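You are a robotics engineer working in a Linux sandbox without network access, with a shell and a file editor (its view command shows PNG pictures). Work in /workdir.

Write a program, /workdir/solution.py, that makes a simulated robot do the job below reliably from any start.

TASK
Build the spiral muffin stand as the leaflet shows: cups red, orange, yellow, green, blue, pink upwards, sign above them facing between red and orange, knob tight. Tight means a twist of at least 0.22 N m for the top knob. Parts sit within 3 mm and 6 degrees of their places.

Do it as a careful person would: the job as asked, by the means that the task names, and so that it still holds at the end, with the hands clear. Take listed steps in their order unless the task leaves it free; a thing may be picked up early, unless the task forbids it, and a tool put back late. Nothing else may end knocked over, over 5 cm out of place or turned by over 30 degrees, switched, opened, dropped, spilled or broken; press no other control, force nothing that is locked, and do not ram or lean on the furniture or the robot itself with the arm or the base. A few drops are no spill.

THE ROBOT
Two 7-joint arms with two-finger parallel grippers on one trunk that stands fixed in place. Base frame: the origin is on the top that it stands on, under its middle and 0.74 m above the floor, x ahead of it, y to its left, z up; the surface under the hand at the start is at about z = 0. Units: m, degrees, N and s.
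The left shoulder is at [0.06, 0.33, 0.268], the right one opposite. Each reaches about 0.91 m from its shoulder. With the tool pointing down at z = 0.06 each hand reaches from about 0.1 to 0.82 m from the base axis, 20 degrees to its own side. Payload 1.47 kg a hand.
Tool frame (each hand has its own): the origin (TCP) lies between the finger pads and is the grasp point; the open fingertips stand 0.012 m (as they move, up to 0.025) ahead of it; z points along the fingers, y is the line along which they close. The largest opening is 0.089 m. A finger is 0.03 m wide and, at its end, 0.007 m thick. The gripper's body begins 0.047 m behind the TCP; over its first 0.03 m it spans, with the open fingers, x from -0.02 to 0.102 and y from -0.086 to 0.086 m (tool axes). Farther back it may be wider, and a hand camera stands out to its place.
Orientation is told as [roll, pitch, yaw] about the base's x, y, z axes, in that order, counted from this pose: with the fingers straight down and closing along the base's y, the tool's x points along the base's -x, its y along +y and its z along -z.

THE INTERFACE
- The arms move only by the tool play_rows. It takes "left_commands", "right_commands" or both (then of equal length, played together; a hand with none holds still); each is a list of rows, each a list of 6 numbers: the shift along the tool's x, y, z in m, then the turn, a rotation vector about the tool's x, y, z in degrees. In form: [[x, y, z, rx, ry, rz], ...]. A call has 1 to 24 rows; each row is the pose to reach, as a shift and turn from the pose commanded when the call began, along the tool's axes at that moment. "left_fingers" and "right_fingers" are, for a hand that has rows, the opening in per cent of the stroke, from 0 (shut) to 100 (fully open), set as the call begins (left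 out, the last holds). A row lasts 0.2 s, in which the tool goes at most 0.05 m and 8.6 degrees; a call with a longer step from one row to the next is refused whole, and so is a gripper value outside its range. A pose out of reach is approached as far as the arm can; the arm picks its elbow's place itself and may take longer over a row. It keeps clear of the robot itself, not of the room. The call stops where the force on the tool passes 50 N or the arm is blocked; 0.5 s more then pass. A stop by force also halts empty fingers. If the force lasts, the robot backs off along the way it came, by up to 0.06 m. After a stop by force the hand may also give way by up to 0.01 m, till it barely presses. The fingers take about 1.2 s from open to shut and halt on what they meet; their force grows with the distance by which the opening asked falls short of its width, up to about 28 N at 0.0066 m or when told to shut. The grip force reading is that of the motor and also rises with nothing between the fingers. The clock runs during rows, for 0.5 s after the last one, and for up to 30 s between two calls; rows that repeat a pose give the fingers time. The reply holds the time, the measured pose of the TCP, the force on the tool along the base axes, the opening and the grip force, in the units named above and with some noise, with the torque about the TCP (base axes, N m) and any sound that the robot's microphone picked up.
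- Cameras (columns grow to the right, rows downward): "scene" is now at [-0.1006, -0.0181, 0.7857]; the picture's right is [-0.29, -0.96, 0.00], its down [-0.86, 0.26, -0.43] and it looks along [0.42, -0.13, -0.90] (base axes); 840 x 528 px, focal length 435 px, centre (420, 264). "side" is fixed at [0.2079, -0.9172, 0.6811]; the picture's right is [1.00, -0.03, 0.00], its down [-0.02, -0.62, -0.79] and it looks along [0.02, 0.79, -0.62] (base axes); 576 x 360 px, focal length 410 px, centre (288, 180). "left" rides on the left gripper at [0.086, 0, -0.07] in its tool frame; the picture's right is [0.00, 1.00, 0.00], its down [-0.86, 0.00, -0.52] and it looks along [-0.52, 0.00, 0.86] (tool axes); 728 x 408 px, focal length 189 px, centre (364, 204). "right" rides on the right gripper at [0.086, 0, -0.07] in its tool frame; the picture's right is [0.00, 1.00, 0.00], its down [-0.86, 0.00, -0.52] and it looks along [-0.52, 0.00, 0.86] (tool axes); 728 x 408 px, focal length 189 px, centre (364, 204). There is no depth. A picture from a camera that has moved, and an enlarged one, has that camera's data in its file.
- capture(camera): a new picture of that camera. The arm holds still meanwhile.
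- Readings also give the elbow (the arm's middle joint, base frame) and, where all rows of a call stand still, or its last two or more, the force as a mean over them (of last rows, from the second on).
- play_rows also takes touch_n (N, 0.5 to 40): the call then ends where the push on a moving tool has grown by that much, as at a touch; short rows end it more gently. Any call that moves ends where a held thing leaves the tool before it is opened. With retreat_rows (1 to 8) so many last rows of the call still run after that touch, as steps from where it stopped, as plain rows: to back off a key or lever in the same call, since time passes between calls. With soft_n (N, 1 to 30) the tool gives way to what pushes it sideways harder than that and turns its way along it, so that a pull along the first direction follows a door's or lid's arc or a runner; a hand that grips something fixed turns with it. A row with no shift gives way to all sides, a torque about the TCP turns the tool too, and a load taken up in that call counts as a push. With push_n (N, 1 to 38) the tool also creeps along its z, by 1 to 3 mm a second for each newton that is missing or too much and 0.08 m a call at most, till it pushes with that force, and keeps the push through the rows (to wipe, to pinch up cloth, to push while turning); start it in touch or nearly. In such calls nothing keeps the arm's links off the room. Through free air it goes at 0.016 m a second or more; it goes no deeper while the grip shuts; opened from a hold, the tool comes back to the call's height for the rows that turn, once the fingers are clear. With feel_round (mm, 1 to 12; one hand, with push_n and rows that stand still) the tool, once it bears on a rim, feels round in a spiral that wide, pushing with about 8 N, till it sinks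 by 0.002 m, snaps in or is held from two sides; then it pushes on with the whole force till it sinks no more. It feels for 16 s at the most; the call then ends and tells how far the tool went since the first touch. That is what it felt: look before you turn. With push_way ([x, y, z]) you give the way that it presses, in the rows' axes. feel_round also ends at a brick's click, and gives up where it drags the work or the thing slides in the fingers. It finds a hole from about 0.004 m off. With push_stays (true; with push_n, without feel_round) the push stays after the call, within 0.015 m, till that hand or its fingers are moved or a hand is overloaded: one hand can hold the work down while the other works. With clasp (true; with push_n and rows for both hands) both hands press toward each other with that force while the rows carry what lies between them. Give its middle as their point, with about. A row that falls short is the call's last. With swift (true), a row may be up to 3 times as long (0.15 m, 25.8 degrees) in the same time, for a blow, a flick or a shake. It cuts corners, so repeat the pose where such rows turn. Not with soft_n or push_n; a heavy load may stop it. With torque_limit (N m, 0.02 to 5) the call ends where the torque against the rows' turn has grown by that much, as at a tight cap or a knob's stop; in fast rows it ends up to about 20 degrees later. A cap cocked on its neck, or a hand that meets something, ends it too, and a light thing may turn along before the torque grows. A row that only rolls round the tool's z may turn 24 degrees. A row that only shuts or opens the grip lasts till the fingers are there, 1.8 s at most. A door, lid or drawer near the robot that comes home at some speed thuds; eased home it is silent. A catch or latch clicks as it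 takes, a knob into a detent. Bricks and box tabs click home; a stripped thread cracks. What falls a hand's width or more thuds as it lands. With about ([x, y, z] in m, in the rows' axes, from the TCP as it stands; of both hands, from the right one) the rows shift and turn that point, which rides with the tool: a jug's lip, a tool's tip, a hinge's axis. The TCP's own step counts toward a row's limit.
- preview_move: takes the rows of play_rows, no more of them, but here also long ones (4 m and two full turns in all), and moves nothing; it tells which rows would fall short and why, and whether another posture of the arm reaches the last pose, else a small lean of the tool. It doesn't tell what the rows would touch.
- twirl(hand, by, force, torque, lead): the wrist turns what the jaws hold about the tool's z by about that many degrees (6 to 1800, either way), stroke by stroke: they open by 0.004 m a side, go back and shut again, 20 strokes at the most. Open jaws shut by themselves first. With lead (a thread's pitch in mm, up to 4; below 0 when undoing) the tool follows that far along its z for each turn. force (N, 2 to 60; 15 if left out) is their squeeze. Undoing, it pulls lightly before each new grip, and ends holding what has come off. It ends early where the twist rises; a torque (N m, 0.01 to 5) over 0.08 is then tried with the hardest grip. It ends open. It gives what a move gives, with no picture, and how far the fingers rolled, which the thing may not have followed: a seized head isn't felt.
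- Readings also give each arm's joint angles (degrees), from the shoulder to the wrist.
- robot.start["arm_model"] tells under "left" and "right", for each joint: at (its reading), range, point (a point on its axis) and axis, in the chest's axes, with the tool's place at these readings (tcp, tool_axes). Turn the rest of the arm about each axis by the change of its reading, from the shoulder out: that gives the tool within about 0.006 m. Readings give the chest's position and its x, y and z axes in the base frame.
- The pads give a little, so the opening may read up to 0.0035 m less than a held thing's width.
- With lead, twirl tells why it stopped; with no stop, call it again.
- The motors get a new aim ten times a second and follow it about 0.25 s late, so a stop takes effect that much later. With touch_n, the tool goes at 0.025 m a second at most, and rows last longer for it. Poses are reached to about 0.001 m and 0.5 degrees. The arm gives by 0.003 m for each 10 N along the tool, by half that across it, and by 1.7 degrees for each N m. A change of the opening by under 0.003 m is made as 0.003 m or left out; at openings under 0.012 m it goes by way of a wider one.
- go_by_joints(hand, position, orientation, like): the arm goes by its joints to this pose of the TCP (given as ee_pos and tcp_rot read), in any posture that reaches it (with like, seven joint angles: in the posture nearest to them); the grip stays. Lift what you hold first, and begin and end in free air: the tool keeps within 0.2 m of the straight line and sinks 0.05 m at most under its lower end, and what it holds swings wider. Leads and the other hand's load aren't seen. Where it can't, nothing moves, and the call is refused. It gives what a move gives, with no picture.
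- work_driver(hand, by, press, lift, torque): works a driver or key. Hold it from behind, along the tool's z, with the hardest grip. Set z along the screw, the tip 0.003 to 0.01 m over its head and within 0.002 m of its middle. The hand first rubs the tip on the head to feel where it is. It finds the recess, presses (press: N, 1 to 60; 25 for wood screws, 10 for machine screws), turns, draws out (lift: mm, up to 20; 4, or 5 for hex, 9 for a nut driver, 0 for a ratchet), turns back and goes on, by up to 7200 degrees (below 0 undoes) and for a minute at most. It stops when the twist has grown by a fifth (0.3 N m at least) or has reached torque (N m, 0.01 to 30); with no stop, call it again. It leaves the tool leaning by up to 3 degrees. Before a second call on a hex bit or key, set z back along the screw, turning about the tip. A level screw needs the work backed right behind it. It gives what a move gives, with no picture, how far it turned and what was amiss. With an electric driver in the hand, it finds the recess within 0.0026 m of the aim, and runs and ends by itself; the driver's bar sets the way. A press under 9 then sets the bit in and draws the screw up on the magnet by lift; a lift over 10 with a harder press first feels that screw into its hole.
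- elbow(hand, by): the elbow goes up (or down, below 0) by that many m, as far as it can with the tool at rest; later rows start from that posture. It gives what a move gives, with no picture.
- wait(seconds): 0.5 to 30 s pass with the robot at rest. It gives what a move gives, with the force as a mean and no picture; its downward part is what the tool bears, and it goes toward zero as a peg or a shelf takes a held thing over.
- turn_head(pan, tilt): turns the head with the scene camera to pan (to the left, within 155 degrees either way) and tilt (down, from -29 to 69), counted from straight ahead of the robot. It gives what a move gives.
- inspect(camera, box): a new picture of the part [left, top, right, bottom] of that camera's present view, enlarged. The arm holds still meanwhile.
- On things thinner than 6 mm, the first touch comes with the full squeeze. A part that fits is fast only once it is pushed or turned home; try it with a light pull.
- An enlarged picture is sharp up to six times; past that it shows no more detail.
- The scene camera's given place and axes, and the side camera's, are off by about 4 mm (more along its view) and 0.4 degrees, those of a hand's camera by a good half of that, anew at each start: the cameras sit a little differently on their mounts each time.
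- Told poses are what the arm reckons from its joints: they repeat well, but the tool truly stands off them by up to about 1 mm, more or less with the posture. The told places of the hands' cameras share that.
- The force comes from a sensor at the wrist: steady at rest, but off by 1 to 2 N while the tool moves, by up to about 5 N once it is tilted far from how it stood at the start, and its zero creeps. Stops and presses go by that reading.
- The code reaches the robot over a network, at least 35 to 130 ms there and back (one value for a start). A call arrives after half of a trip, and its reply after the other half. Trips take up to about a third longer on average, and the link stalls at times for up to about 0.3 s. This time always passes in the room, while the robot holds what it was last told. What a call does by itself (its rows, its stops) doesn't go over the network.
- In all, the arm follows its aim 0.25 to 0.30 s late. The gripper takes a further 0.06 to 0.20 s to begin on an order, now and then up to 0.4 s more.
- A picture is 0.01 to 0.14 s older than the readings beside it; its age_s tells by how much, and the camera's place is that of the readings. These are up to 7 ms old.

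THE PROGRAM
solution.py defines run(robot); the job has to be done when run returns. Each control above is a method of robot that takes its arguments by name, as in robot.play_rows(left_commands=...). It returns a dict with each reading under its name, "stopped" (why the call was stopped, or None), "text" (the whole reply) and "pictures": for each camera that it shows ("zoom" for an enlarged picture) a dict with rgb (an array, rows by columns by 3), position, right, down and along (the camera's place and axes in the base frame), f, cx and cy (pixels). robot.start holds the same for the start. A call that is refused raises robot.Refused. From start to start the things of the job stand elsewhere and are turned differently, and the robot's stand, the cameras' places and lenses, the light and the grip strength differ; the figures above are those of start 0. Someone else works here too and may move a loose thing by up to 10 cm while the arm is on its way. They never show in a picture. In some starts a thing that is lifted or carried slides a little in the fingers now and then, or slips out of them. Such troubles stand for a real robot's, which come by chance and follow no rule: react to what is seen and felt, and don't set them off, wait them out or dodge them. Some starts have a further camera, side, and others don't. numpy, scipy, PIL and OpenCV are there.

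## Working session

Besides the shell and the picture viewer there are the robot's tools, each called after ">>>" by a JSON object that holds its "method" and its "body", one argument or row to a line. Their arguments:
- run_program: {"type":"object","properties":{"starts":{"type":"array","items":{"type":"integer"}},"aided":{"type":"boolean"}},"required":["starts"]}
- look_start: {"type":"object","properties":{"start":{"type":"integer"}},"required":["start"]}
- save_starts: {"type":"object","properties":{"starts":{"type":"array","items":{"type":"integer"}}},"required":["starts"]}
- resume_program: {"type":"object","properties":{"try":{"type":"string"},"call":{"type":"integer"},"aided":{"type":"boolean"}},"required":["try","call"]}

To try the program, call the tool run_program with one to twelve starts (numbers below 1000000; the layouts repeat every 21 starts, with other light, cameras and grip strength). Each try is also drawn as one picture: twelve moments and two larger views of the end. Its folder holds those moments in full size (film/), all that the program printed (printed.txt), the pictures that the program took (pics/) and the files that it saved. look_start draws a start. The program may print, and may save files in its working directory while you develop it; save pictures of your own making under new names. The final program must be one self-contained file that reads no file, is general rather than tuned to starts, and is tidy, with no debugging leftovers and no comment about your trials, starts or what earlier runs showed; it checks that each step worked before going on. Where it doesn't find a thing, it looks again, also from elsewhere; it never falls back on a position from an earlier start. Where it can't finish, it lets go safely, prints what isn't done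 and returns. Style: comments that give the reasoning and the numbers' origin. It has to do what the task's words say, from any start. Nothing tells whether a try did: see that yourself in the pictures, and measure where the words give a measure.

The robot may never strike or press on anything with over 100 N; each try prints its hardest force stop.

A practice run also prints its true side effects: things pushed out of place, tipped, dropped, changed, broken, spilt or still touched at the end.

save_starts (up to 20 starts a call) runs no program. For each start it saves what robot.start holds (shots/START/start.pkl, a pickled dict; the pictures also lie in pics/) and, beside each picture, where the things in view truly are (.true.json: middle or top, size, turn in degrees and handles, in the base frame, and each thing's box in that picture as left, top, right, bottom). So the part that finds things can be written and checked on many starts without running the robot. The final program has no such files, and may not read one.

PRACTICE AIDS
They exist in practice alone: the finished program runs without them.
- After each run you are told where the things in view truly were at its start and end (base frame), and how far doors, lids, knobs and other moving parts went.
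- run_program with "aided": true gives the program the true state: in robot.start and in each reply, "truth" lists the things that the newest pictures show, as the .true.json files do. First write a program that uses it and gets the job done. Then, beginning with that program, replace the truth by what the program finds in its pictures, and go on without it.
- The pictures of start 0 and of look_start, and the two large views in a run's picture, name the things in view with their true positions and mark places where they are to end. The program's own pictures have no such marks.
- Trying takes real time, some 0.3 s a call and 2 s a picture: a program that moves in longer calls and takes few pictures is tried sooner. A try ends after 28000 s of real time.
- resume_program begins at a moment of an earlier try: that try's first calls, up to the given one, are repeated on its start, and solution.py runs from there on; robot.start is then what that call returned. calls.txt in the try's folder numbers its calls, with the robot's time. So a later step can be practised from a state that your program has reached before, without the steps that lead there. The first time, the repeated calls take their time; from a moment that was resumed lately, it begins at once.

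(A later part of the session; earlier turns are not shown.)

```bash
cd /workdir; cat src/j_job.py
```

```text
# ---------------------------------------------------------------------------------------------
# The job.
# ---------------------------------------------------------------------------------------------
TWIST = 0.3  # N m for the knob: the 0.22 asked for, and a margin for the sensor
THREAD = 1.25  # mm, the pitch of the M8 stud
THREAD_LENGTH = 0.008  # the knob's way from where the thread takes it to its seat
GUARD = 8  # N: a move in what should be free air ends at this touch, well over the sensor's errors


@dataclass
class Load:
    hand: str
    part: Part
    pose: np.ndarray  # in the tool's frame

    def outline(self):
        return apply(self.pose, self.part.kind.shape.points[::8])


class Job(Planner):
    def __init__(self, robot):
        super().__init__(robot)
        self.load = None
        self.way_out = None  # the hand that has gone down to something, its opening, and where it began
        self.zero = np.zeros(3)  # the force reading with the load in free air

    # ----- Moving -----

    def begin_visit(self, hand, joints, goal, kind):
        """Brings the hand to these joint angles, from which it can come straight down to the goal."""
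        load = self.load.outline() if self.load else None
        try:
            self.travel(hand, joints, load)
            if not (self.room.descends(hand, goal, opening_for(kind), load) and self.rig.reaches(hand, goal)):
                raise NoWay(f"the {hand} hand can't get down to its place")
        except NoWay:
            self.room.barred[hand].append(goal)
            raise
        self.way_out = hand, opening_for(kind), self.rig.tool(hand)[2, 3]
        self.track_load()

    def end_visit(self, **options):
        """Back up the straight way that the hand came down."""
        hand, _, height = self.way_out
        tool = self.rig.tool(hand)
        stop = self.rig.glide(hand, shifted(tool, max(height - tool[2, 3], 0) * UP), 0.02, **options)
        self.track_load()
        if stop:
            raise Trouble(f"the {hand} hand was stopped on its way up: {stop}")
        self.way_out = None

    def track_load(self):
        """Keeps the load's pose up to date. The opening may read 3.5 mm short; at 6 mm the load is gone."""
        if self.load:
            part, hand = self.load.part, self.load.hand
            part.pose = self.rig.tool(hand) @ self.load.pose
            if self.rig.width(hand) < part.kind.width - 0.006:
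                self.load = None
                self.upset.add(part.name)
                raise Trouble(f"the {part.name} slipped out of the fingers")

    def move_load(self, pose, *pace, **options):
        """A straight move that brings the load to that pose. Gives the reason of a stop, or None."""
        stop = self.rig.glide(self.load.hand, pose @ inverse(self.load.pose), *pace, **options)
        self.track_load()
        return stop

    # ----- Taking a part -----

    def locate(self, hand, part, reach):
        """Measures a part on the table from close by, where it also shows which way up it lies."""
        near = [other for other in self.room.parts if other is not part and apart(other.pose, part.pose) < 0.16]
        view = self.look(hand, apply(part.pose, part.kind.shape.points), reach + 0.008, near)
        score, pose = fit_lying(view, part, reach)
        needed = max([0.45] + [fit_lying(view, rival, reach)[0] - 0.05 for rival in part.rivals])
        trace("locate", part.name, pose, score, "needed", needed, "moved", change_of(inverse(part.pose) @ pose), truth_error(part, pose))
        trace_fit("locate " + part.name, [view], part.kind.shape, pose)
        if score < needed:
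            self.refuted.append(copy.copy(part))
            raise Trouble(f"the {part.name} does not lie as it was seen")
        part.pose, part.rivals = pose, ()

    def fetch(self, plan):
        """Takes the part and carries it to where its straight way down begins."""
        rig, hand, part, kind = self.rig, plan.hand, plan.part, plan.kind
        self.room.rests, part.kind = plan.rests, kind
        trace("PLAN", part.name, hand, plan.cost, part.pose, "grasp", plan.grasp[:3, 2])
        part.pose = part.pose @ upright(0, 0, 0, plan.spin)
        rig.jaws(hand, opening_for(kind))
        self.begin_visit(hand, plan.fetch_joints, part.pose @ plan.grasp, kind)
        # It is looked at again just before the fingers go round it, as someone may have moved it meanwhile.
        for reach, height, row in ((0.012, max(kind.height + 0.012, 0.03), 0.005), (0.004, 0.0, 0.004)):
            self.locate(hand, part, reach)
            if rig.glide(hand, shifted(part.pose @ plan.grasp, height * UP), row, touch_n=4):
                raise Trouble(f"something is in the way of the fingers at the {part.name}")
        rig.jaws(hand, 0.0)
        trace("gripped", rig.width(hand), rig.state[hand + "_grasp_force"], rig.force(hand), "off", change_of(inverse(part.pose @ plan.grasp) @ rig.tool(hand)))
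        if not -0.004 < rig.width(hand) - kind.width < 0.002:
            self.refuted.append(copy.copy(part))
            raise Trouble(f"the fingers did not close on the {part.name}")
        self.load = Load(hand, part, inverse(rig.tool(hand)) @ part.pose)
        self.load.pose[1, 3] -= apply(self.load.pose, (kind.middle, 0, kind.height))[1]  # the fingers have centred it
        self.room.parts.remove(part)
        self.end_visit()
        self.begin_visit(hand, plan.place_joints, plan.target @ plan.grasp, kind)

    def check_grip(self, view, target):
        """Measures how the load sits in the fingers. If it has slid, it is taken anew unless the fit
        is a very good one and the hand still has room at the target."""
        hand, part, pose = self.load.hand, self.load.part, self.load.pose
        frame = pose_of(apply(pose, part.kind.height * UP), turn("y", np.degrees(np.arctan2(pose[0, 2], pose[2, 2]))))
        shape = Group([Part(part.name, part.kind, pose)], frame)
        score, fitted = fit_held(view.from_tool(), shape, frame, part.kind)
        trace("in hand", part.name, change_of(inverse(frame) @ fitted), score, self.rig.width(hand), truth_error(part, view.tool @ pose))
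        trace_fit("held " + part.name, [view.from_tool()], shape, fitted)
        if score < 0.4:
            raise Trouble(f"the {part.name} is not seen in the fingers as it was gripped")
        self.load.pose = fitted @ inverse(frame) @ pose
        self.track_load()
        if not alike(fitted, frame, 0.003):
            goal, opening = target @ inverse(self.load.pose), opening_for(part.kind)
            gap = self.room.hand_gaps(hand, goal[None], opening, None, self.bearers(target), HOVER - target[2, 3])[0][0]
            if score < 0.65 or gap < 0.004 or not self.room.descends(hand, goal, opening, self.load.outline()):
                raise Trouble(f"the {part.name} has slid too far in the fingers")

    # ----- Putting it on -----

    def line_up(self, place):
        """Measures the post, or a cup's peg, from two heights, in the same pictures as the load, so
        that the camera's errors cancel. Leaves the load just over it, and gives its target."""
        part, foot, target, views = self.load.part, self.stand[0], self.stand[0].pose @ place, []
        if part.kind is CUP:
            marks = self.bearers(target)
            frame, heights = marks[0].pose @ upright(PEG_OUT, 0, PEG_SEAT, 0), (0.1, 0.055)
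        else:
            marks = [other for other in self.stand[1:] if other.kind in (POST, THIN, SIGN)]
            frame, heights = foot.pose @ upright(0, 0, POST_TIP - 0.01, 0), (0.065, 0.025)
        for height in heights:
            if self.move_load(pose_of(frame[:3, 3] + height * UP, target[:3, :3]), 0.005, touch_n=GUARD):
                self.room.barred[self.load.hand].append(target @ inverse(self.load.pose))
                raise Trouble(f"something is in the way of the {part.name}")
            shown = np.r_[apply(part.pose, part.kind.shape.points), [frame[:3, 3] - 0.02 * UP]]
            views.append(self.look(self.load.hand, shown, 0.012))
            self.check_grip(views[-1], target)
            views[-1].blockers += [(each.kind.shape, each.pose) for each in (*self.stand, part) if each not in marks]
        shape = Group(marks, frame)
        pose = search(views[0], shape, [frame], 0.008, 0.0007)[1]
        pose = refine(views, shape, pose, np.array([0.003, 0.003, 0.001, 0, 0, 0.5]))[0]
        trace("line up", part.name, change_of(inverse(frame) @ pose), *(support(view, shape, pose) for view in views))
        trace_fit("line up " + part.name, views, shape, pose)
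        if max(support(view, shape, pose) for view in views) < 0.35:
            self.calibrated.clear()
            raise Trouble(f"the place for the {part.name} is not where it was seen")
        if part.kind is CUP:
            target = pose_of(pose[:3, 3], target[:3, :3])
        else:
            self.move_stand(upright(*pose[:2, 3], 0, yaw_of(pose)))
            target = shifted(foot.pose @ place, (pose[2, 3] - frame[2, 3]) * UP)
        for _ in range(2):  # the second move takes out what the first one missed
            self.move_load(pose_of(pose[:3, 3] + 0.014 * UP, target[:3, :3]))
        return target

    def tool_at(self, height):
        """The tool's pose with its load let down to that height."""
        return shifted(self.rig.tool(self.load.hand), (height - self.load.part.pose[2, 3]) * UP)

    def push(self):
        return self.rig.force(self.load.hand) - self.zero

    def feel_down(self, height, limit):
        """Lets the load down in steps of 2 mm at the most, till it is at that height or stands firm
        against limit newtons. The arm gives 0.25 mm a newton downwards and 0.15 sideways; each
        step gives way a little more than that to the sideways push, so the post leads the load."""
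        part, stalls = self.load.part, 0
        while part.pose[2, 3] > height and stalls < 3:
            before, push = part.pose[2, 3], self.push()
            self.move_load(shifted(part.pose, 0.0002 * push * (1, 1, 0) - min(0.00025 * (limit - push[2]), 0.002) * UP))
            trace("  feel", part.pose[2, 3], self.push(), np.array(self.rig.state[self.load.hand + "_wrist_torque"]))
            stalls = stalls + 1 if before - part.pose[2, 3] < 0.0003 else 0
        return part.pose[2, 3] <= height

    def run_down(self, height, touch):
        """Lets the load down quickly, in stretches of 40 mm; tells whether it met nothing."""
        part = self.load.part
        while part.pose[2, 3] > height + 0.001:
            way = 0.0002 * self.push() * (1, 1, 0) - min(part.pose[2, 3] - height, 0.04) * UP
            stop = self.move_load(shifted(part.pose, way), 0.005 if touch > 5 else 0.002, touch_n=touch)
            trace("  run", part.pose[2, 3], self.push(), np.array(self.rig.state[self.load.hand + "_wrist_torque"]), "touch" if stop else "")
            if stop:
                return False
        return True

    def slide_on(self, seat):
        """The post's tapered tip centres a part, but one that is turned too far stops on its
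        shoulder; it is then tried 4, 8 and 12 degrees to either side."""
        part = self.load.part
        if not self.run_down(POST_SHOULDER + 0.005, 4) and part.pose[2, 3] > POST_TIP - 0.008:
            raise Trouble(f"the {part.name} has missed the post")
        for twist in (4, -8, 12, -16, 20, -24, None):
            if self.feel_down(max(POST_SHOULDER - 0.005, seat - 0.001), 8) or part.pose[2, 3] < seat + 0.001:
                break
            if twist is None:
                raise Trouble(f"the {part.name} does not go onto the post")
            self.move_load(shifted(part.pose, 0.004 * UP) @ upright(0, 0, 0, twist))
        while not self.run_down(seat + 0.003, 9):
            if not self.feel_down(max(part.pose[2, 3] - 0.005, seat + 0.003), 12):
                self.room.barred[self.load.hand].append(self.tool_at(seat))
                raise Trouble(f"the {part.name} sticks on the post")
        if seat < POST_SHOULDER - 0.005:
            self.feel_down(seat - 0.002, 4)

    def peg_on(self, seat):
        """A cup's socket and the knob's bore find their peg from about 1.2 mm off; if the part stops
        on the peg's tip, places round that are tried."""
        part, aim = self.load.part, self.load.part.pose
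        for shift in (np.zeros(3), *(0.0016 * RING[::2])):
            self.move_load(shifted(aim, shift))
            self.run_down(seat + 0.003, 3)
            if part.pose[2, 3] < seat + 0.006:
                self.feel_down(seat - 0.002, 3)
            if part.pose[2, 3] < seat + 0.002:
                return
            self.move_load(shifted(part.pose, (aim[2, 3] - part.pose[2, 3]) * UP))
        raise Trouble(f"the {part.name} does not go onto its peg")

    def screw_on(self, seat):
        """Sets the knob on the stud and turns it, three turns at a time; about six bring it home.
        The hand drifts meanwhile, so it is set back to the knob's axis and height each time."""
        rig, hand = self.rig, self.load.hand
        self.peg_on(seat + THREAD_LENGTH)
        trace("knob touches", self.load.part.pose)
        home, self.load = self.tool_at(seat), None
        for height in (THREAD_LENGTH / 2, 0, 0, 0, 0, 0):
            stop = rig.call("twirl", hand=hand, by=1080, force=15, torque=TWIST, lead=THREAD)
            trace("twirl", stop, rig.tool(hand)[:3, 3], rig.state.get("fingers rolled"))
            if stop and "rose to the torque" in stop:
                return
            if stop and "nothing" in stop:
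                raise Trouble("the knob has come off the stud")
            self.let_go()
            rolled = turn("z", yaw_of(rig.tool(hand) @ inverse(home)))
            rig.glide(hand, pose_of(home[:3, 3] + height * UP, rolled @ home[:3, :3]))
        raise Trouble("the knob does not get tight")

    def let_go(self):
        self.load = None
        self.rig.jaws(*self.way_out[:2])

    def set_down(self, place):
        """Lowers the load till it touches the table, and leaves it there."""
        part = self.load.part
        self.move_load(shifted(place, 0.02 * UP))
        self.zero = self.rig.force(self.load.hand)
        self.run_down(place[2, 3] - 0.005, 3)
        self.let_go()
        part.pose, part.kind = place, ARM if part.kind is ARM_END else part.kind
        self.room.parts.append(part)
        self.end_visit()

    def check_seat(self, hand, part, target):
        """Looks whether a part sits within the 3 mm and 6 degrees allowed; if so its step is done."""
        shape, view = part.kind.shape, self.look(hand, apply(target, part.kind.shape.points), 0.01, self.stand)
        on_peg, on_post = (0.001, 0.001, 0.002, 2, 2, 0), (0.0003, 0.0003, 0.002, 0, 0.5, 2 * bool(part.kind.period))
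        pose = refine([view], shape, target, np.array(on_peg if part.kind is CUP else on_post), 0.003)[0]
        shift, angle = distance(target, pose)
        trace("seat", part.name, change_of(inverse(target) @ pose), support(view, shape, pose), truth_error(part, target))
        trace_fit("seat " + part.name, [view], shape, pose)
        if support(view, shape, pose) < 0.35 or shift > 0.003 or angle > 6:
            raise Trouble(f"the {part.name} is not seen in its place")
        part.pose = upright(*target[:3, 3], yaw_of(pose))
        self.stand.append(part)
        self.room.parts.append(part)
        self.todo.remove(self.step)

    def is_gone(self, hand, cup):
        """Whether the hand's camera has the cup's place in view, but no cup there."""
        others = [part for part in self.stand if part is not cup]
        view = self.look(hand, apply(cup.pose, CUP.shape.points), 0.01, others)
        pose = search(view, CUP.shape, [cup.pose], 0.004, 0.001)[1]
        pose = refine([view], CUP.shape, pose, np.array([0.001, 0.001, 0.002, 0, 0, 0]))[0]
        trace("cup", cup.name, change_of(inverse(cup.pose) @ pose), view.shows(cup), support(view, CUP.shape, pose))
        trace_fit("cup", [view], CUP.shape, pose)
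        return view.shows(cup) > 0.5 and support(view, CUP.shape, pose) < 0.35

    def check_cups(self):
        """Only its weight holds a cup, so all are looked over from above before the sign, at the end
        and after any trouble. Gives those that are gone from their pegs; they are to do again."""
        eye, axes = self.stand[0].pose[:3, 3] + 0.46 * UP, [tool_axes(way, -15) for way in range(0, 360, 30)]
        cups, gone = [part for part in self.stand if part.kind is CUP], []
        for hand in sorted(self.calibrated):
            if cups and self.place_camera(hand, [eye] * len(axes), axes):
                gone = [cup for cup in cups if self.is_gone(hand, cup)]
                break
        for cup in gone:
            self.stand.remove(cup)
            self.todo.append(TURNS[cup.name])
            self.upset.add(cup.name)
        return gone

    def put_on(self):
        """Does the next step with the load."""
        hand, part = self.load.hand, self.load.part
        target = self.line_up(STEPS[self.step][1])
        self.zero = self.rig.force(hand)
        if part.kind is KNOB:
            self.screw_on(target[2, 3])
        elif part.kind is CUP:
            self.peg_on(target[2, 3])
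        else:
            self.slide_on(target[2, 3])
        self.let_go()
        self.rig.glide(hand, shifted(self.rig.tool(hand), 0.05 * UP), 0.015)
        self.check_seat(hand, part, target)
        self.end_visit()
        if self.step in (TURNS["sign"], len(STEPS)) and (gone := self.check_cups()):
            raise Trouble(f"the {gone[0].name} is no longer on its peg")

    # ----- The whole job -----

    def shift_stand(self, pose):
        """Carries the stand by two flats at the top of its post, 4 mm over the table. Tells whether a hand could."""
        rig, foot, options = self.rig, self.stand[0], []
        grasps = np.array([pose_of(POST_SHOULDER * UP, tool_axes(azimuth, 0)) for azimuth in range(30, 360, 60)])
        for hand in HANDS:
            costs, entries = self.room.visits(hand, foot.pose @ grasps, 0.08, opening_for(POST), spared=self.stand)
            onward, _ = self.room.visits(hand, pose @ grasps, 0.08, opening_for(POST), spared=self.stand)
            options += zip(costs + onward, [hand] * len(grasps), entries, grasps)
        cost, hand, joints, grasp = min(options, key=lambda option: option[0])
        if np.isinf(cost):
            return False
        rig.jaws(hand, opening_for(POST))
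        self.begin_visit(hand, joints, foot.pose @ grasp, POST)
        if rig.glide(hand, foot.pose @ grasp, 0.005, touch_n=4):
            raise Trouble("something is in the way of the fingers at the post")
        rig.jaws(hand, 0.0)
        trace("post gripped", rig.width(hand), rig.force(hand))
        self.calibrated.clear()
        # The stand weighs 13 N, so the table has it back once the push has grown by 8 N.
        for place, lift, feel in ((foot.pose, 0.004, {}), (pose, 0.004, {}), (pose, -0.008, {"touch_n": 8})):
            stop = rig.glide(hand, shifted(place @ grasp, lift * UP), 0.002, **feel)
            trace("  carried", rig.tool(hand), rig.width(hand), rig.force(hand), np.array(rig.state[hand + "_wrist_torque"]))
            self.move_stand(upright(*rig.tool(hand)[:2, 3], 0, yaw_of(rig.tool(hand) @ inverse(grasp))))
            if stop and not feel:
                raise Trouble(f"the stand could not be carried: {stop}")
        self.let_go()
        self.end_visit()
        return True

    def free_hands(self):
        """Back into free air with empty hands; a load goes back onto the table."""
        with contextlib.suppress(Trouble):
            self.track_load()
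            if self.way_out and self.load:
                self.end_visit(touch_n=12)  # what sticks on the post is left there, or the stand would be lifted
        if self.way_out:
            self.let_go()
            self.end_visit()
        if self.load:
            hand, kind = self.load.hand, self.load.part.kind
            places = self.free_places(kind)[:100]
            costs, entries = self.room.visits(hand, places @ inverse(self.load.pose), LIFT, opening_for(kind),
                                              np.array([self.load.outline()] * len(places)))
            if not np.isfinite(costs.min()):
                raise Trouble(f"there is no place to put the {self.load.part.name} down")
            self.begin_visit(hand, entries[costs.argmin()], places[costs.argmin()] @ inverse(self.load.pose), kind)
            self.set_down(places[costs.argmin()])

    def recount(self):
        """If the next part is missing from the table, it may have slid into its place on the stand."""
        name, place = STEPS[self.step]
        if name != "knob" and sum(part.name == name for part in self.loose) <= TURNS[name] - self.step:
            target, ways = self.stand[0].pose @ place, np.arange(0, 360, 30.0)
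            eyes = target[:3, 3] * (1, 1, 0) - 0.12 * heading(ways) + 0.35 * UP
            for hand in sorted(self.calibrated):
                if self.place_camera(hand, eyes, [tool_axes(way, 0) for way in ways]):
                    with contextlib.suppress(Trouble):
                        return self.check_seat(hand, Part(name, KIT[name], target), target)

    def get_ready(self):
        """At the start and after any trouble: empty hands, and a new look at everything."""
        self.free_hands()
        if not self.stand:
            self.first_look()
        self.choose_rests()
        self.check_cups()
        self.survey([STEPS[step][0] for step in self.todo])
        self.recount()
        if self.step < 2:
            self.choose_spiral()
        if (place := self.roomier_place()) is not None and self.shift_stand(place):
            self.get_ready()

    def build(self):
        """Goes on for as long as eight attempts or moves at the most lead to each further step."""
        ready, attempts = False, [0] * len(STEPS)
        while self.todo:
            plan, attempts[self.step] = None, attempts[self.step] + 1
            try:
                if not ready:
                    self.get_ready()
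                    ready = True
                plan = self.next_move()
                self.fetch(plan)
                if stands_on_table(plan.target):
                    self.set_down(plan.target)
                    ready = not plan.kind.fallen
                else:
                    self.put_on()
            except Trouble as trouble:
                trace("TROUBLE", trouble)
                ready = False
                if plan and not isinstance(trouble, NoWay):
                    self.upset.add(plan.part.name)
                if self.todo and attempts[self.step] >= 8:
                    raise


def run(robot):
    job = Job(robot)
    try:
        job.build()
        print("The muffin stand is built.")
    except Exception as error:  # whatever went wrong, the hands still have to let go safely
        trace(traceback.format_exc())
        print(f"Gave up: {error}. Not done: {', '.join(STEPS[step][0] for step in sorted(job.todo))}.")
    for clear in (job.free_hands, *(functools.partial(job.rest, hand) for hand in HANDS)):
        try:
            clear()
        except Trouble as trouble:
            print(f"While the hands were cleared away: {trouble}.")
```

```bash
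cd /workdir; cat src/f_view.py src/f_yfind.py
```

```text
# ---------------------------------------------------------------------------------------------
# Pictures. Colours count as logarithms (lightness, red over green, yellow over blue) and against
# the table's wood, so that neither a camera's brightness nor its cast matters.
# ---------------------------------------------------------------------------------------------
MIX = np.float32([[1 / 3, 1 / 3, 1 / 3], [1, -1, 0], [0.5, 0.5, -1]])
TINTS = [  # medians of each material, some also under glare; brass counts as yellow
    ("wood", 0, 0, 0), ("cream", 0.55, -0.18, -0.29), ("grey", 0, -0.26, -0.39), ("black", -0.65, -0.27, -0.38),
    ("yellow", -0.1, 0.01, 0.55), ("yellow", -0.6, 0.17, 0.6), ("orange", -0.3, 0.36, 0.62),
    ("red", -0.2, 0.58, 0.04), ("red", 0, 0.36, -0.08), ("pink", 0.1, 0.28, -0.32),
    ("green", -0.3, -0.62, -0.15), ("green", 0, -0.47, -0.22), ("blue", 0, -0.45, -0.85)]
TINT_WEIGHTS = np.float32([0.35, 1.6, 1.0])  # shade changes lightness most, and red over green least


def sample(image, pixels):
    """The image at a two-dimensional array of pixel positions."""
    return cv2.remap(image, pixels.astype(np.float32), None, cv2.INTER_LINEAR, borderMode=cv2.BORDER_REPLICATE)


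class View:
    def __init__(self, picture, camera, mount=np.zeros(6), wood=None):
        self.camera, self.rgb = camera, picture["rgb"]
        self.smooth = cv2.GaussianBlur(self.rgb.astype(np.float32) + 10, (0, 0), 1.2)
        self.colours = cv2.transform(np.log(self.smooth), MIX)
        self.size = np.array(self.rgb.shape[1::-1])
        self.f, self.centre = picture["f"], np.array([picture["cx"], picture["cy"]]) - 0.5
        axes = np.c_[picture["right"], picture["down"], picture["along"]]
        self.told = pose_of(picture["position"], Rotation.from_matrix(axes).as_matrix())
        self.pose = self.told @ nudge(mount)
        self.blockers, self.balls = [], np.empty((0, 6))  # shapes with their poses; the robot's links
        self.tool, self.fields, self.sightings = None, {}, {}
        self.wood = self.find_wood() if wood is None else wood

    def from_tool(self):
        """A hand's view in its tool's frame, in which the fingers and their load stand still."""
        own = copy.copy(self)
        own.pose, own.balls = inverse(self.tool) @ self.pose, self.balls[:0]
        own.blockers = [(shape, inverse(self.tool) @ pose) for shape, pose in self.blockers]
        return own

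    def pixels(self, local):
        return self.centre + self.f * local[..., :2] / np.maximum(local[..., 2:], 1e-4)

    def project(self, points):
        return self.pixels(apply(inverse(self.pose), points))

    def scale(self, point):
        """Pixels to a metre at that point."""
        return self.f / max(apply(inverse(self.pose), point)[2], 0.02)

    def sees(self, points, blockers=()):
        pixels, eye = self.project(points), self.pose[:3, 3]
        seen = ((pixels > 3) & (pixels < self.size - 4)).all(1)
        for shape, pose in [*self.blockers, *blockers]:
            seen[seen] = ~shape.hides(apply(inverse(pose), points[seen]), apply(inverse(pose), eye))
        if len(self.balls):
            sight, centres = points[seen] - eye, self.balls[:, :3] - eye
            along, length = unit(sight) @ centres.T, np.linalg.norm(sight, axis=1, keepdims=True)
            crossed = (centres ** 2).sum(1) - along ** 2 < self.balls[:, 5] ** 2
            seen[seen] = ~(crossed & (along > 0) & (along < length)).any(1)
        return seen

    def edges(self, shape, pose):
        """The shape's edge points in view (own frame), their pixels, and the edges' normals there."""
        points, tangents = shape.edges(apply(inverse(pose), self.pose[:3, 3]))
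        seen = self.sees(apply(pose, points))
        points, tangents = points[seen], tangents[seen]
        pixels = self.project(apply(pose, points))
        along = unit(self.project(apply(pose, points + 1e-4 * tangents)) - pixels)
        return points, pixels, along[:, ::-1] * (-1, 1)

    def match(self, pixels, normals, reach):
        """Along each normal, within reach: the offset to the likeliest edge, and its steepness."""
        steps = np.arange(-reach - 2, reach + 3.0)
        across, aside = pixels[:, None] + steps[:, None] * normals[:, None], (normals[:, ::-1] * (2, -2))[:, None]
        profile = sum(sample(self.smooth, across + side * aside) for side in (-1, 0, 1))
        profile = profile / profile.mean(1, keepdims=True) @ MIX.T  # a logarithm would draw edges to their dark side
        slope = np.linalg.norm(profile[:, 2:] - profile[:, :-2], axis=2) / 2
        before, here, after, steps = slope[:, :-2], slope[:, 1:-1], slope[:, 2:], steps[2:-2]
        worth = np.sqrt(here * (here >= before) * (here > after)) * np.exp(-0.7 * (steps / reach) ** 2)
        best = np.arange(len(worth)), worth.argmax(1)
        top = 0.5 * (before - after)[best] / np.minimum((before - 2 * here + after)[best], -1e-9)
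        return steps[best[1]] + top.clip(-0.5, 0.5), here[best] * (worth[best] > 0)

    def field(self, shrink):
        """The picture's edges at a smaller size: for each pixel the cosine and sine of twice their
        direction, fading for slopes under 0.04 a pixel, which the wood's grain stays below."""
        if shrink not in self.fields:
            small = cv2.GaussianBlur(self.colours, (0, 0), 0.8 * shrink - 0.7)[::shrink, ::shrink]
            down, right = np.gradient(small, axis=(0, 1))
            twice = np.dstack([(right ** 2 - down ** 2).sum(2), 2 * (right * down).sum(2)])
            self.fields[shrink] = twice / ((right ** 2 + down ** 2).sum(2, keepdims=True) + 0.04 ** 2)
        return self.fields[shrink]

    def find_wood(self):
        """The colour of the table's middle, from what is brownish there."""
        grid = np.mgrid[0.1:0.5:0.01, -0.6:0.6:0.01, 0:1].reshape(3, -1).T
        colours = sample(self.colours, self.project(grid[self.sees(grid)])[None])[0]
        return np.median(colours[(np.abs(colours[:, 1:] - (0.21, 0.42)) < (0.14, 0.25)).all(1)], 0)

    def tints(self):
        """Each pixel's material. The wood's sheen and shade are followed across the picture."""
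        known = np.float32([tint[1:] for tint in TINTS])
        colours = self.colours - self.wood
        for _ in range(2):
            bare = np.exp(-(((colours * TINT_WEIGHTS)[::8, ::8] / 0.14) ** 2).sum(2, keepdims=True))
            drift = cv2.GaussianBlur(np.dstack([colours[::8, ::8] * bare, bare]), (0, 0), 5)
            colours = colours - cv2.resize(drift[..., :3] / (drift[..., 3:] + 0.03), tuple(self.size))
        nearest = (colours @ (known * TINT_WEIGHTS ** 2).T - ((known * TINT_WEIGHTS) ** 2).sum(1) / 2).argmax(2)
        return nearest.astype(np.uint8)

    def painted(self, paints, points):
        """For each point: 1 where the picture shows one of these materials."""
        table = np.float32([tint[0] in paints for tint in TINTS])
        pixels = self.project(points).round().astype(int)
        inside = ((pixels >= 0) & (pixels < self.size)).all(-1)
        columns, rows = np.moveaxis(pixels.clip(0, self.size - 1), -1, 0)
        return table[self.tints[rows, columns]] * inside

    def shows(self, part):
        """The share of the part that is in view."""
        return self.sees(apply(part.pose, part.kind.shape.points[::5])).mean()


def search(view, shape, poses, reach, step, plane=np.eye(3)[:2]):
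    """Shifts each pose within reach along the plane's two axes. Gives the one at which the
    shape's edges lie best on the picture's, after its score, which runs up to 1."""
    shrink = int(max(1, round(view.scale(poses[0][:3, 3]) * step / 1.5)))
    field = view.field(shrink)
    steps = np.linspace(-reach, reach, 2 * int(reach / step) + 1)
    shifts = np.array(list(itertools.product(steps, steps)))
    shifts = np.unique(shifts[np.hypot(*shifts.T) < reach + step] @ plane, axis=0)
    best = 0.0, poses[0]
    for pose in poses:
        points, _, normals = view.edges(shape, pose)
        if len(points) >= 20:
            keep = np.linspace(0, len(points) - 1, min(len(points), 200)).astype(int)
            (cos, sin), pixels = normals[keep].T, view.project(apply(pose, points[keep]) + shifts[:, None])
            scores = (sample(field, pixels / shrink) * np.c_[cos ** 2 - sin ** 2, 2 * cos * sin]).sum(2).mean(1)
            best = max(best, (scores.max(), shifted(pose, shifts[scores.argmax()])), key=lambda pair: pair[0])
    return best


def refine(views, shape, pose, play, reach=0.002, mount_play=np.zeros(6)):
    """Fits a shape to the edges in the views. play tells how far its shift and turn may be off
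    (0 keeps one as it is), mount_play the same for the camera's mount. Gives the pose and the
    change of the mount."""
    play, change = np.r_[play, mount_play], np.zeros(12)
    free = np.flatnonzero(play)

    def relative(view, change):
        return inverse(view.pose @ nudge(change[6:])) @ pose @ nudge(change[:6])

    for narrowing in (1, 1, 0.6, 0.35, 0.2, 0.1, 0.1):
        normal, pull = np.eye(len(free)), -change[free] / play[free]
        for view in views:
            points, pixels, normals = view.edges(shape, view.pose @ relative(view, change))
            if not len(points):
                continue
            window = max(3, int(narrowing * reach * view.scale(apply(pose, points.mean(0)))))
            offsets, slopes = view.match(pixels, normals, window)
            moved = [view.pixels(apply(relative(view, change + 0.01 * step), points)) for step in np.diag(play)[free]]
            rates = 100 * ((np.array(moved) - pixels) * normals).sum(2).T
            # Faint and far-off edges count little. Neighbours along an edge err together, so
            # each counts as good to 3 pixels only.
            weights = slopes ** 2 / (slopes ** 2 + 0.03 ** 2) / (1 + (offsets / (0.35 * window)) ** 2) / 3 ** 2
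            normal += rates.T @ (weights[:, None] * rates)
            pull += rates.T @ (weights * offsets)
        change[free] += play[free] * np.linalg.solve(normal, pull)
    return pose @ nudge(change[:6]), change[6:]


def support(view, shape, pose):
    """The share of a shape's edges that the picture has too, within 0.2 mm or two pixels. A true
    fit gets 0.5 to 1; bare wood gives about 0.15."""
    points, pixels, normals = view.edges(shape, pose)
    if len(points) < 10:
        return 0.0
    window = max(3, int(0.0003 * view.scale(apply(pose, points.mean(0)))))
    offsets, slopes = view.match(pixels, normals, window)
    return np.mean((slopes > 0.015) & (np.abs(offsets) < 0.6 * window))


def fit_held(view, shape, frame, kind):
    """Fits a load in the tool's frame; frame is where it was gripped, with z upwards. Between the
    pads it can slide, and an arm's weight can swing it far round. Gives the score and the pose. A
    freer fit always scores a little higher, so it has to win by a margin."""
    play, plane = np.array([0.004, 0.001, 0.004, 1, 5, 3 * bool(kind.period)]), frame[:3, :3:2].T
    swings = range(-32, 33, 2) if kind in (ARM, ARM_END) else (0,)
    pivots = [frame @ pose_of(axes=turn("y", angle)) for angle in swings]
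    tries = [(frame, play * (0.12, 0.5, 0.12, 0.1, 0.06, 0.1), 0.0), (frame, play, 0.06),
             (search(view, shape, pivots, 0.012, 0.0006, plane)[1], play, 0.1)]
    poses = [(refine([view], shape, start, freedom)[0], margin) for start, freedom, margin in tries]
    return max(((support(view, shape, pose) - margin, pose) for pose, margin in poses), key=lambda fit: fit[0])


def on_table(kind, shift, angle):
    """The play of a thing that stands flat."""
    return np.array([shift, shift, 0, 0, 0, angle if kind.period else 0])


def fit_lying(view, part, reach):
    """Fits a part on the table in a close view; gives the score and the pose. Its height is left a
    little free: a hand may stand 1.5 mm off its told height, which a slanting view makes into 3 mm."""
    kind = part.kind
    turns = np.arange(-30, 30, 4) if kind.period == 60 and reach > 0.005 else (-4, 0, 4) if kind.period else (0,)
    pose = search(view, kind.shape, [part.pose @ upright(0, 0, 0, angle) for angle in turns], reach, 0.001)[1]
    pose = refine([view], kind.shape, pose, on_table(kind, 0.003, 5) + (0, 0, 0.001, 0, 0, 0))[0]
    return support(view, kind.shape, pose), pose


def paints_of(name):
    """The materials that a thing shows. Glare makes dark things look paler, and brass mirrors the red tin."""
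    special = {"foot": ("grey", "cream", "black"), "arm": ("cream",), "sign": ("black", "grey")}
    return special.get(name, (name.split()[0],) if name.split()[0] in COLOURS else ("yellow", "orange", "red"))


RING = heading(np.arange(0, 360, 30.0))


@functools.cache
def probes_of(kind):
    """Points on a kind's top, or inside a fallen one, and points on the table 9 mm outside it."""
    tops = np.concatenate([RING * 0.7 * r + (x, y, h) for x, y, r, h in kind.bulk]) / 1000
    if kind.fallen:
        tops = apply(kind.fallen.pose, probes_of(kind.fallen.kind)[0] * (1, 1, 0.6))
    margin = np.concatenate([RING * (r + 9) + (x, y, 0) for x, y, r, _ in kind.bulk]) / 1000
    return tops, margin[gap_to(margin[:, None], Part("", kind, np.eye(4)).solids()).min(1) > 0.007]


def likeness(view, part):
    """How well a view bears out a part on the table: its edges lie on the picture's, it has its
    colour, and bare table lies round it. True parts score 0.6 to 0.95."""
    kind, pose, (tops, margin) = part.kind, part.pose, probes_of(part.kind)
    margin = apply(pose, margin[~kind.shape.hides(margin, apply(inverse(pose), view.pose[:3, 3]))])
    bare = view.painted(["wood"], margin[view.sees(margin)])
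    coloured = view.painted(paints_of(part.name), apply(pose, tops))
    shares = coloured.mean(), bare.sum() / (len(bare) + 1), view.shows(part)
    score = search(view, kind.shape, [pose], 0, 0.0015)[0] * np.prod(np.minimum(1, np.divide(shares, (0.6, 0.65, 0.8))))
    if kind in (THICK, THIN, KNOB, ARM):
        # A hole, a third darker than its rim or more, tells a collar from the knob and a hub from a peg.
        rings = view.project(apply(pose, np.multiply.outer((0.003, 0.0115), RING) + kind.height * UP))
        middle, rim = np.median(sample(view.colours, rings)[..., 0], 1)
        score *= 1 if (rim - middle > 0.2) == (kind is not KNOB) else 0.5
    return score


def spot(view, name, kind):
    """All on the table that might be the named thing, as (score, part). Patches of its colour
    propose places, and its edges settle them."""
    paints, cell, found = paints_of(name), 0.003, []
    radius, (tops, margin) = kind.bulk[0][2] / 1000, probes_of(kind)
    grid = np.moveaxis(np.mgrid[-0.1:0.8:cell, -0.95:0.95:cell, 0:1], 0, -1)[:, :, 0]
    patch = np.float32(ndimage.binary_fill_holes(view.painted(paints, grid + 0.7 * kind.height * UP)))
    patch = cv2.GaussianBlur(patch, (0, 0), 0.6 * radius / cell)
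    around = cv2.GaussianBlur(view.painted(["wood"], grid), (0, 0), (radius + 0.015) / cell)
    seeds = grid[(patch == ndimage.maximum_filter(patch, int(radius / cell))) & (patch > 0.3) & (around > 0.25)]
    turns = np.arange(0, kind.period or 1, 6.0 if kind.period > 60 else 20.0)
    for seed in seeds[view.sees(seeds + kind.height * UP)]:
        poses = np.array([upright(*seed, yaw) for yaw in turns])
        shares = view.painted(paints, carry(poses, tops)).mean(1) * view.painted(["wood"], carry(poses, margin)).mean(1)
        if shares.max() > 0.2:
            score, pose = search(view, kind.shape, poses[shares > shares.max() - 0.2], 0.008 + 0.3 * radius, 0.0015)
            if score > 0.25:
                part = Part(name, kind, refine([view], kind.shape, pose, on_table(kind, 0.005, 10), 0.004)[0])
                found.append((likeness(view, part), part))
    return found


def overlap(one, other):
    return gap_to(one.solids()[:, None, :3], other.solids()).min() < 0.002


def take_stock(views, names, upset=(), refuted=()):
    """Finds the named things (a name may repeat) on the table; those not seen are left out. The
    upset ones may have fallen over. All views that show a place vote on it, and the likeliest
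    thing takes it. A sighting that a closer look has refuted comes later in line, and so does a
    fallen one: from above, an upright arm passes for an overturned one, with up to 0.1 more."""
    ranked, found, names = [], [], list(names)
    sought = [(name, KIT[name]) for name in sorted(set(names))]
    sought += [(name, fallen) for name, kind in sought if name in upset for fallen in FALLEN.get(kind, ())]
    for thing in sought:
        for view in views:
            if thing not in view.sightings:
                view.sightings[thing] = spot(view, *thing)
        sightings = [view.sightings[thing] for view in views]
        for score, part in itertools.chain(*sightings):
            votes = [max([vote for vote, other in seen if apart(other.pose, part.pose) < 0.015], default=0)
                     for view, seen in zip(views, sightings) if view.shows(part) > 0.8]
            doubts = sum(apart(old.pose, part.pose) < 0.015 for old in refuted if old.kind.shape is part.kind.shape)
            if (score := np.mean(votes + [score])) > 0.45:
                ranked.append((score - 0.3 * doubts - 0.15 * bool(part.kind.fallen), part))
    ranked = [part for _, part in sorted(ranked, key=lambda pair: -pair[0])]
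    for part in ranked:
        if part.name in names and not any(overlap(part, other) for other in found):
            part.rivals = tuple(other for other in ranked
                                if other.name == part.name and other.kind is not part.kind and overlap(part, other))
            found.append(part)
            names.remove(part.name)
    return found


def map_clutter(views, parts):
    """The heights of what is not known by its shape: wherever no view shows bare table, something
    as tall as the leaflet may stand. A wall runs right behind the table; at its ends the arms may
    overhang it by 0.2 m."""
    grid = np.moveaxis(np.mgrid[:CELLS[0], :CELLS[1], :1], 0, -1)[:, :, 0] * CELL + CORNER + (CELL / 2, CELL / 2, 0)
    bare, seen = np.zeros((2,) + CELLS[:2], bool)
    large = [(part.kind.shape, part.pose) for part in parts if part.kind in (TIN, FOOT)]
    for view in views:
        shown = view.sees(grid.reshape(-1, 3), large).reshape(seen.shape)
        bare |= ndimage.binary_opening(shown & (view.painted(["wood"], grid) > 0), np.ones((2, 2)))
        seen |= shown
    for part in parts:
        bare |= gap_to(grid[:, :, None], part.solids()).min(2) < 0.015
    x, y = grid[:, 0, 0], grid[0, :, 1]
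    along = y[bare[(x > 0) & (x < 0.5)].sum(0) > 15]  # the table: rows and columns with 0.15 m of wood
    depth = x[bare[:, (y > along[0]) & (y < along[-1])].sum(1) > 15][-1]
    on_it = (x > 0)[:, None] & (y > along[0] + 0.03) & (y < along[-1] - 0.03)
    covered = ndimage.binary_opening(seen & ~bare & on_it, np.ones((5, 5)))
    heights = TALLEST * ndimage.binary_closing(covered, np.ones((7, 7)))  # some print looks like wood
    heights[x > depth] = heights[:, (y < along[0] - 0.2) | (y > along[-1] + 0.2)] = np.inf
    return heights
```

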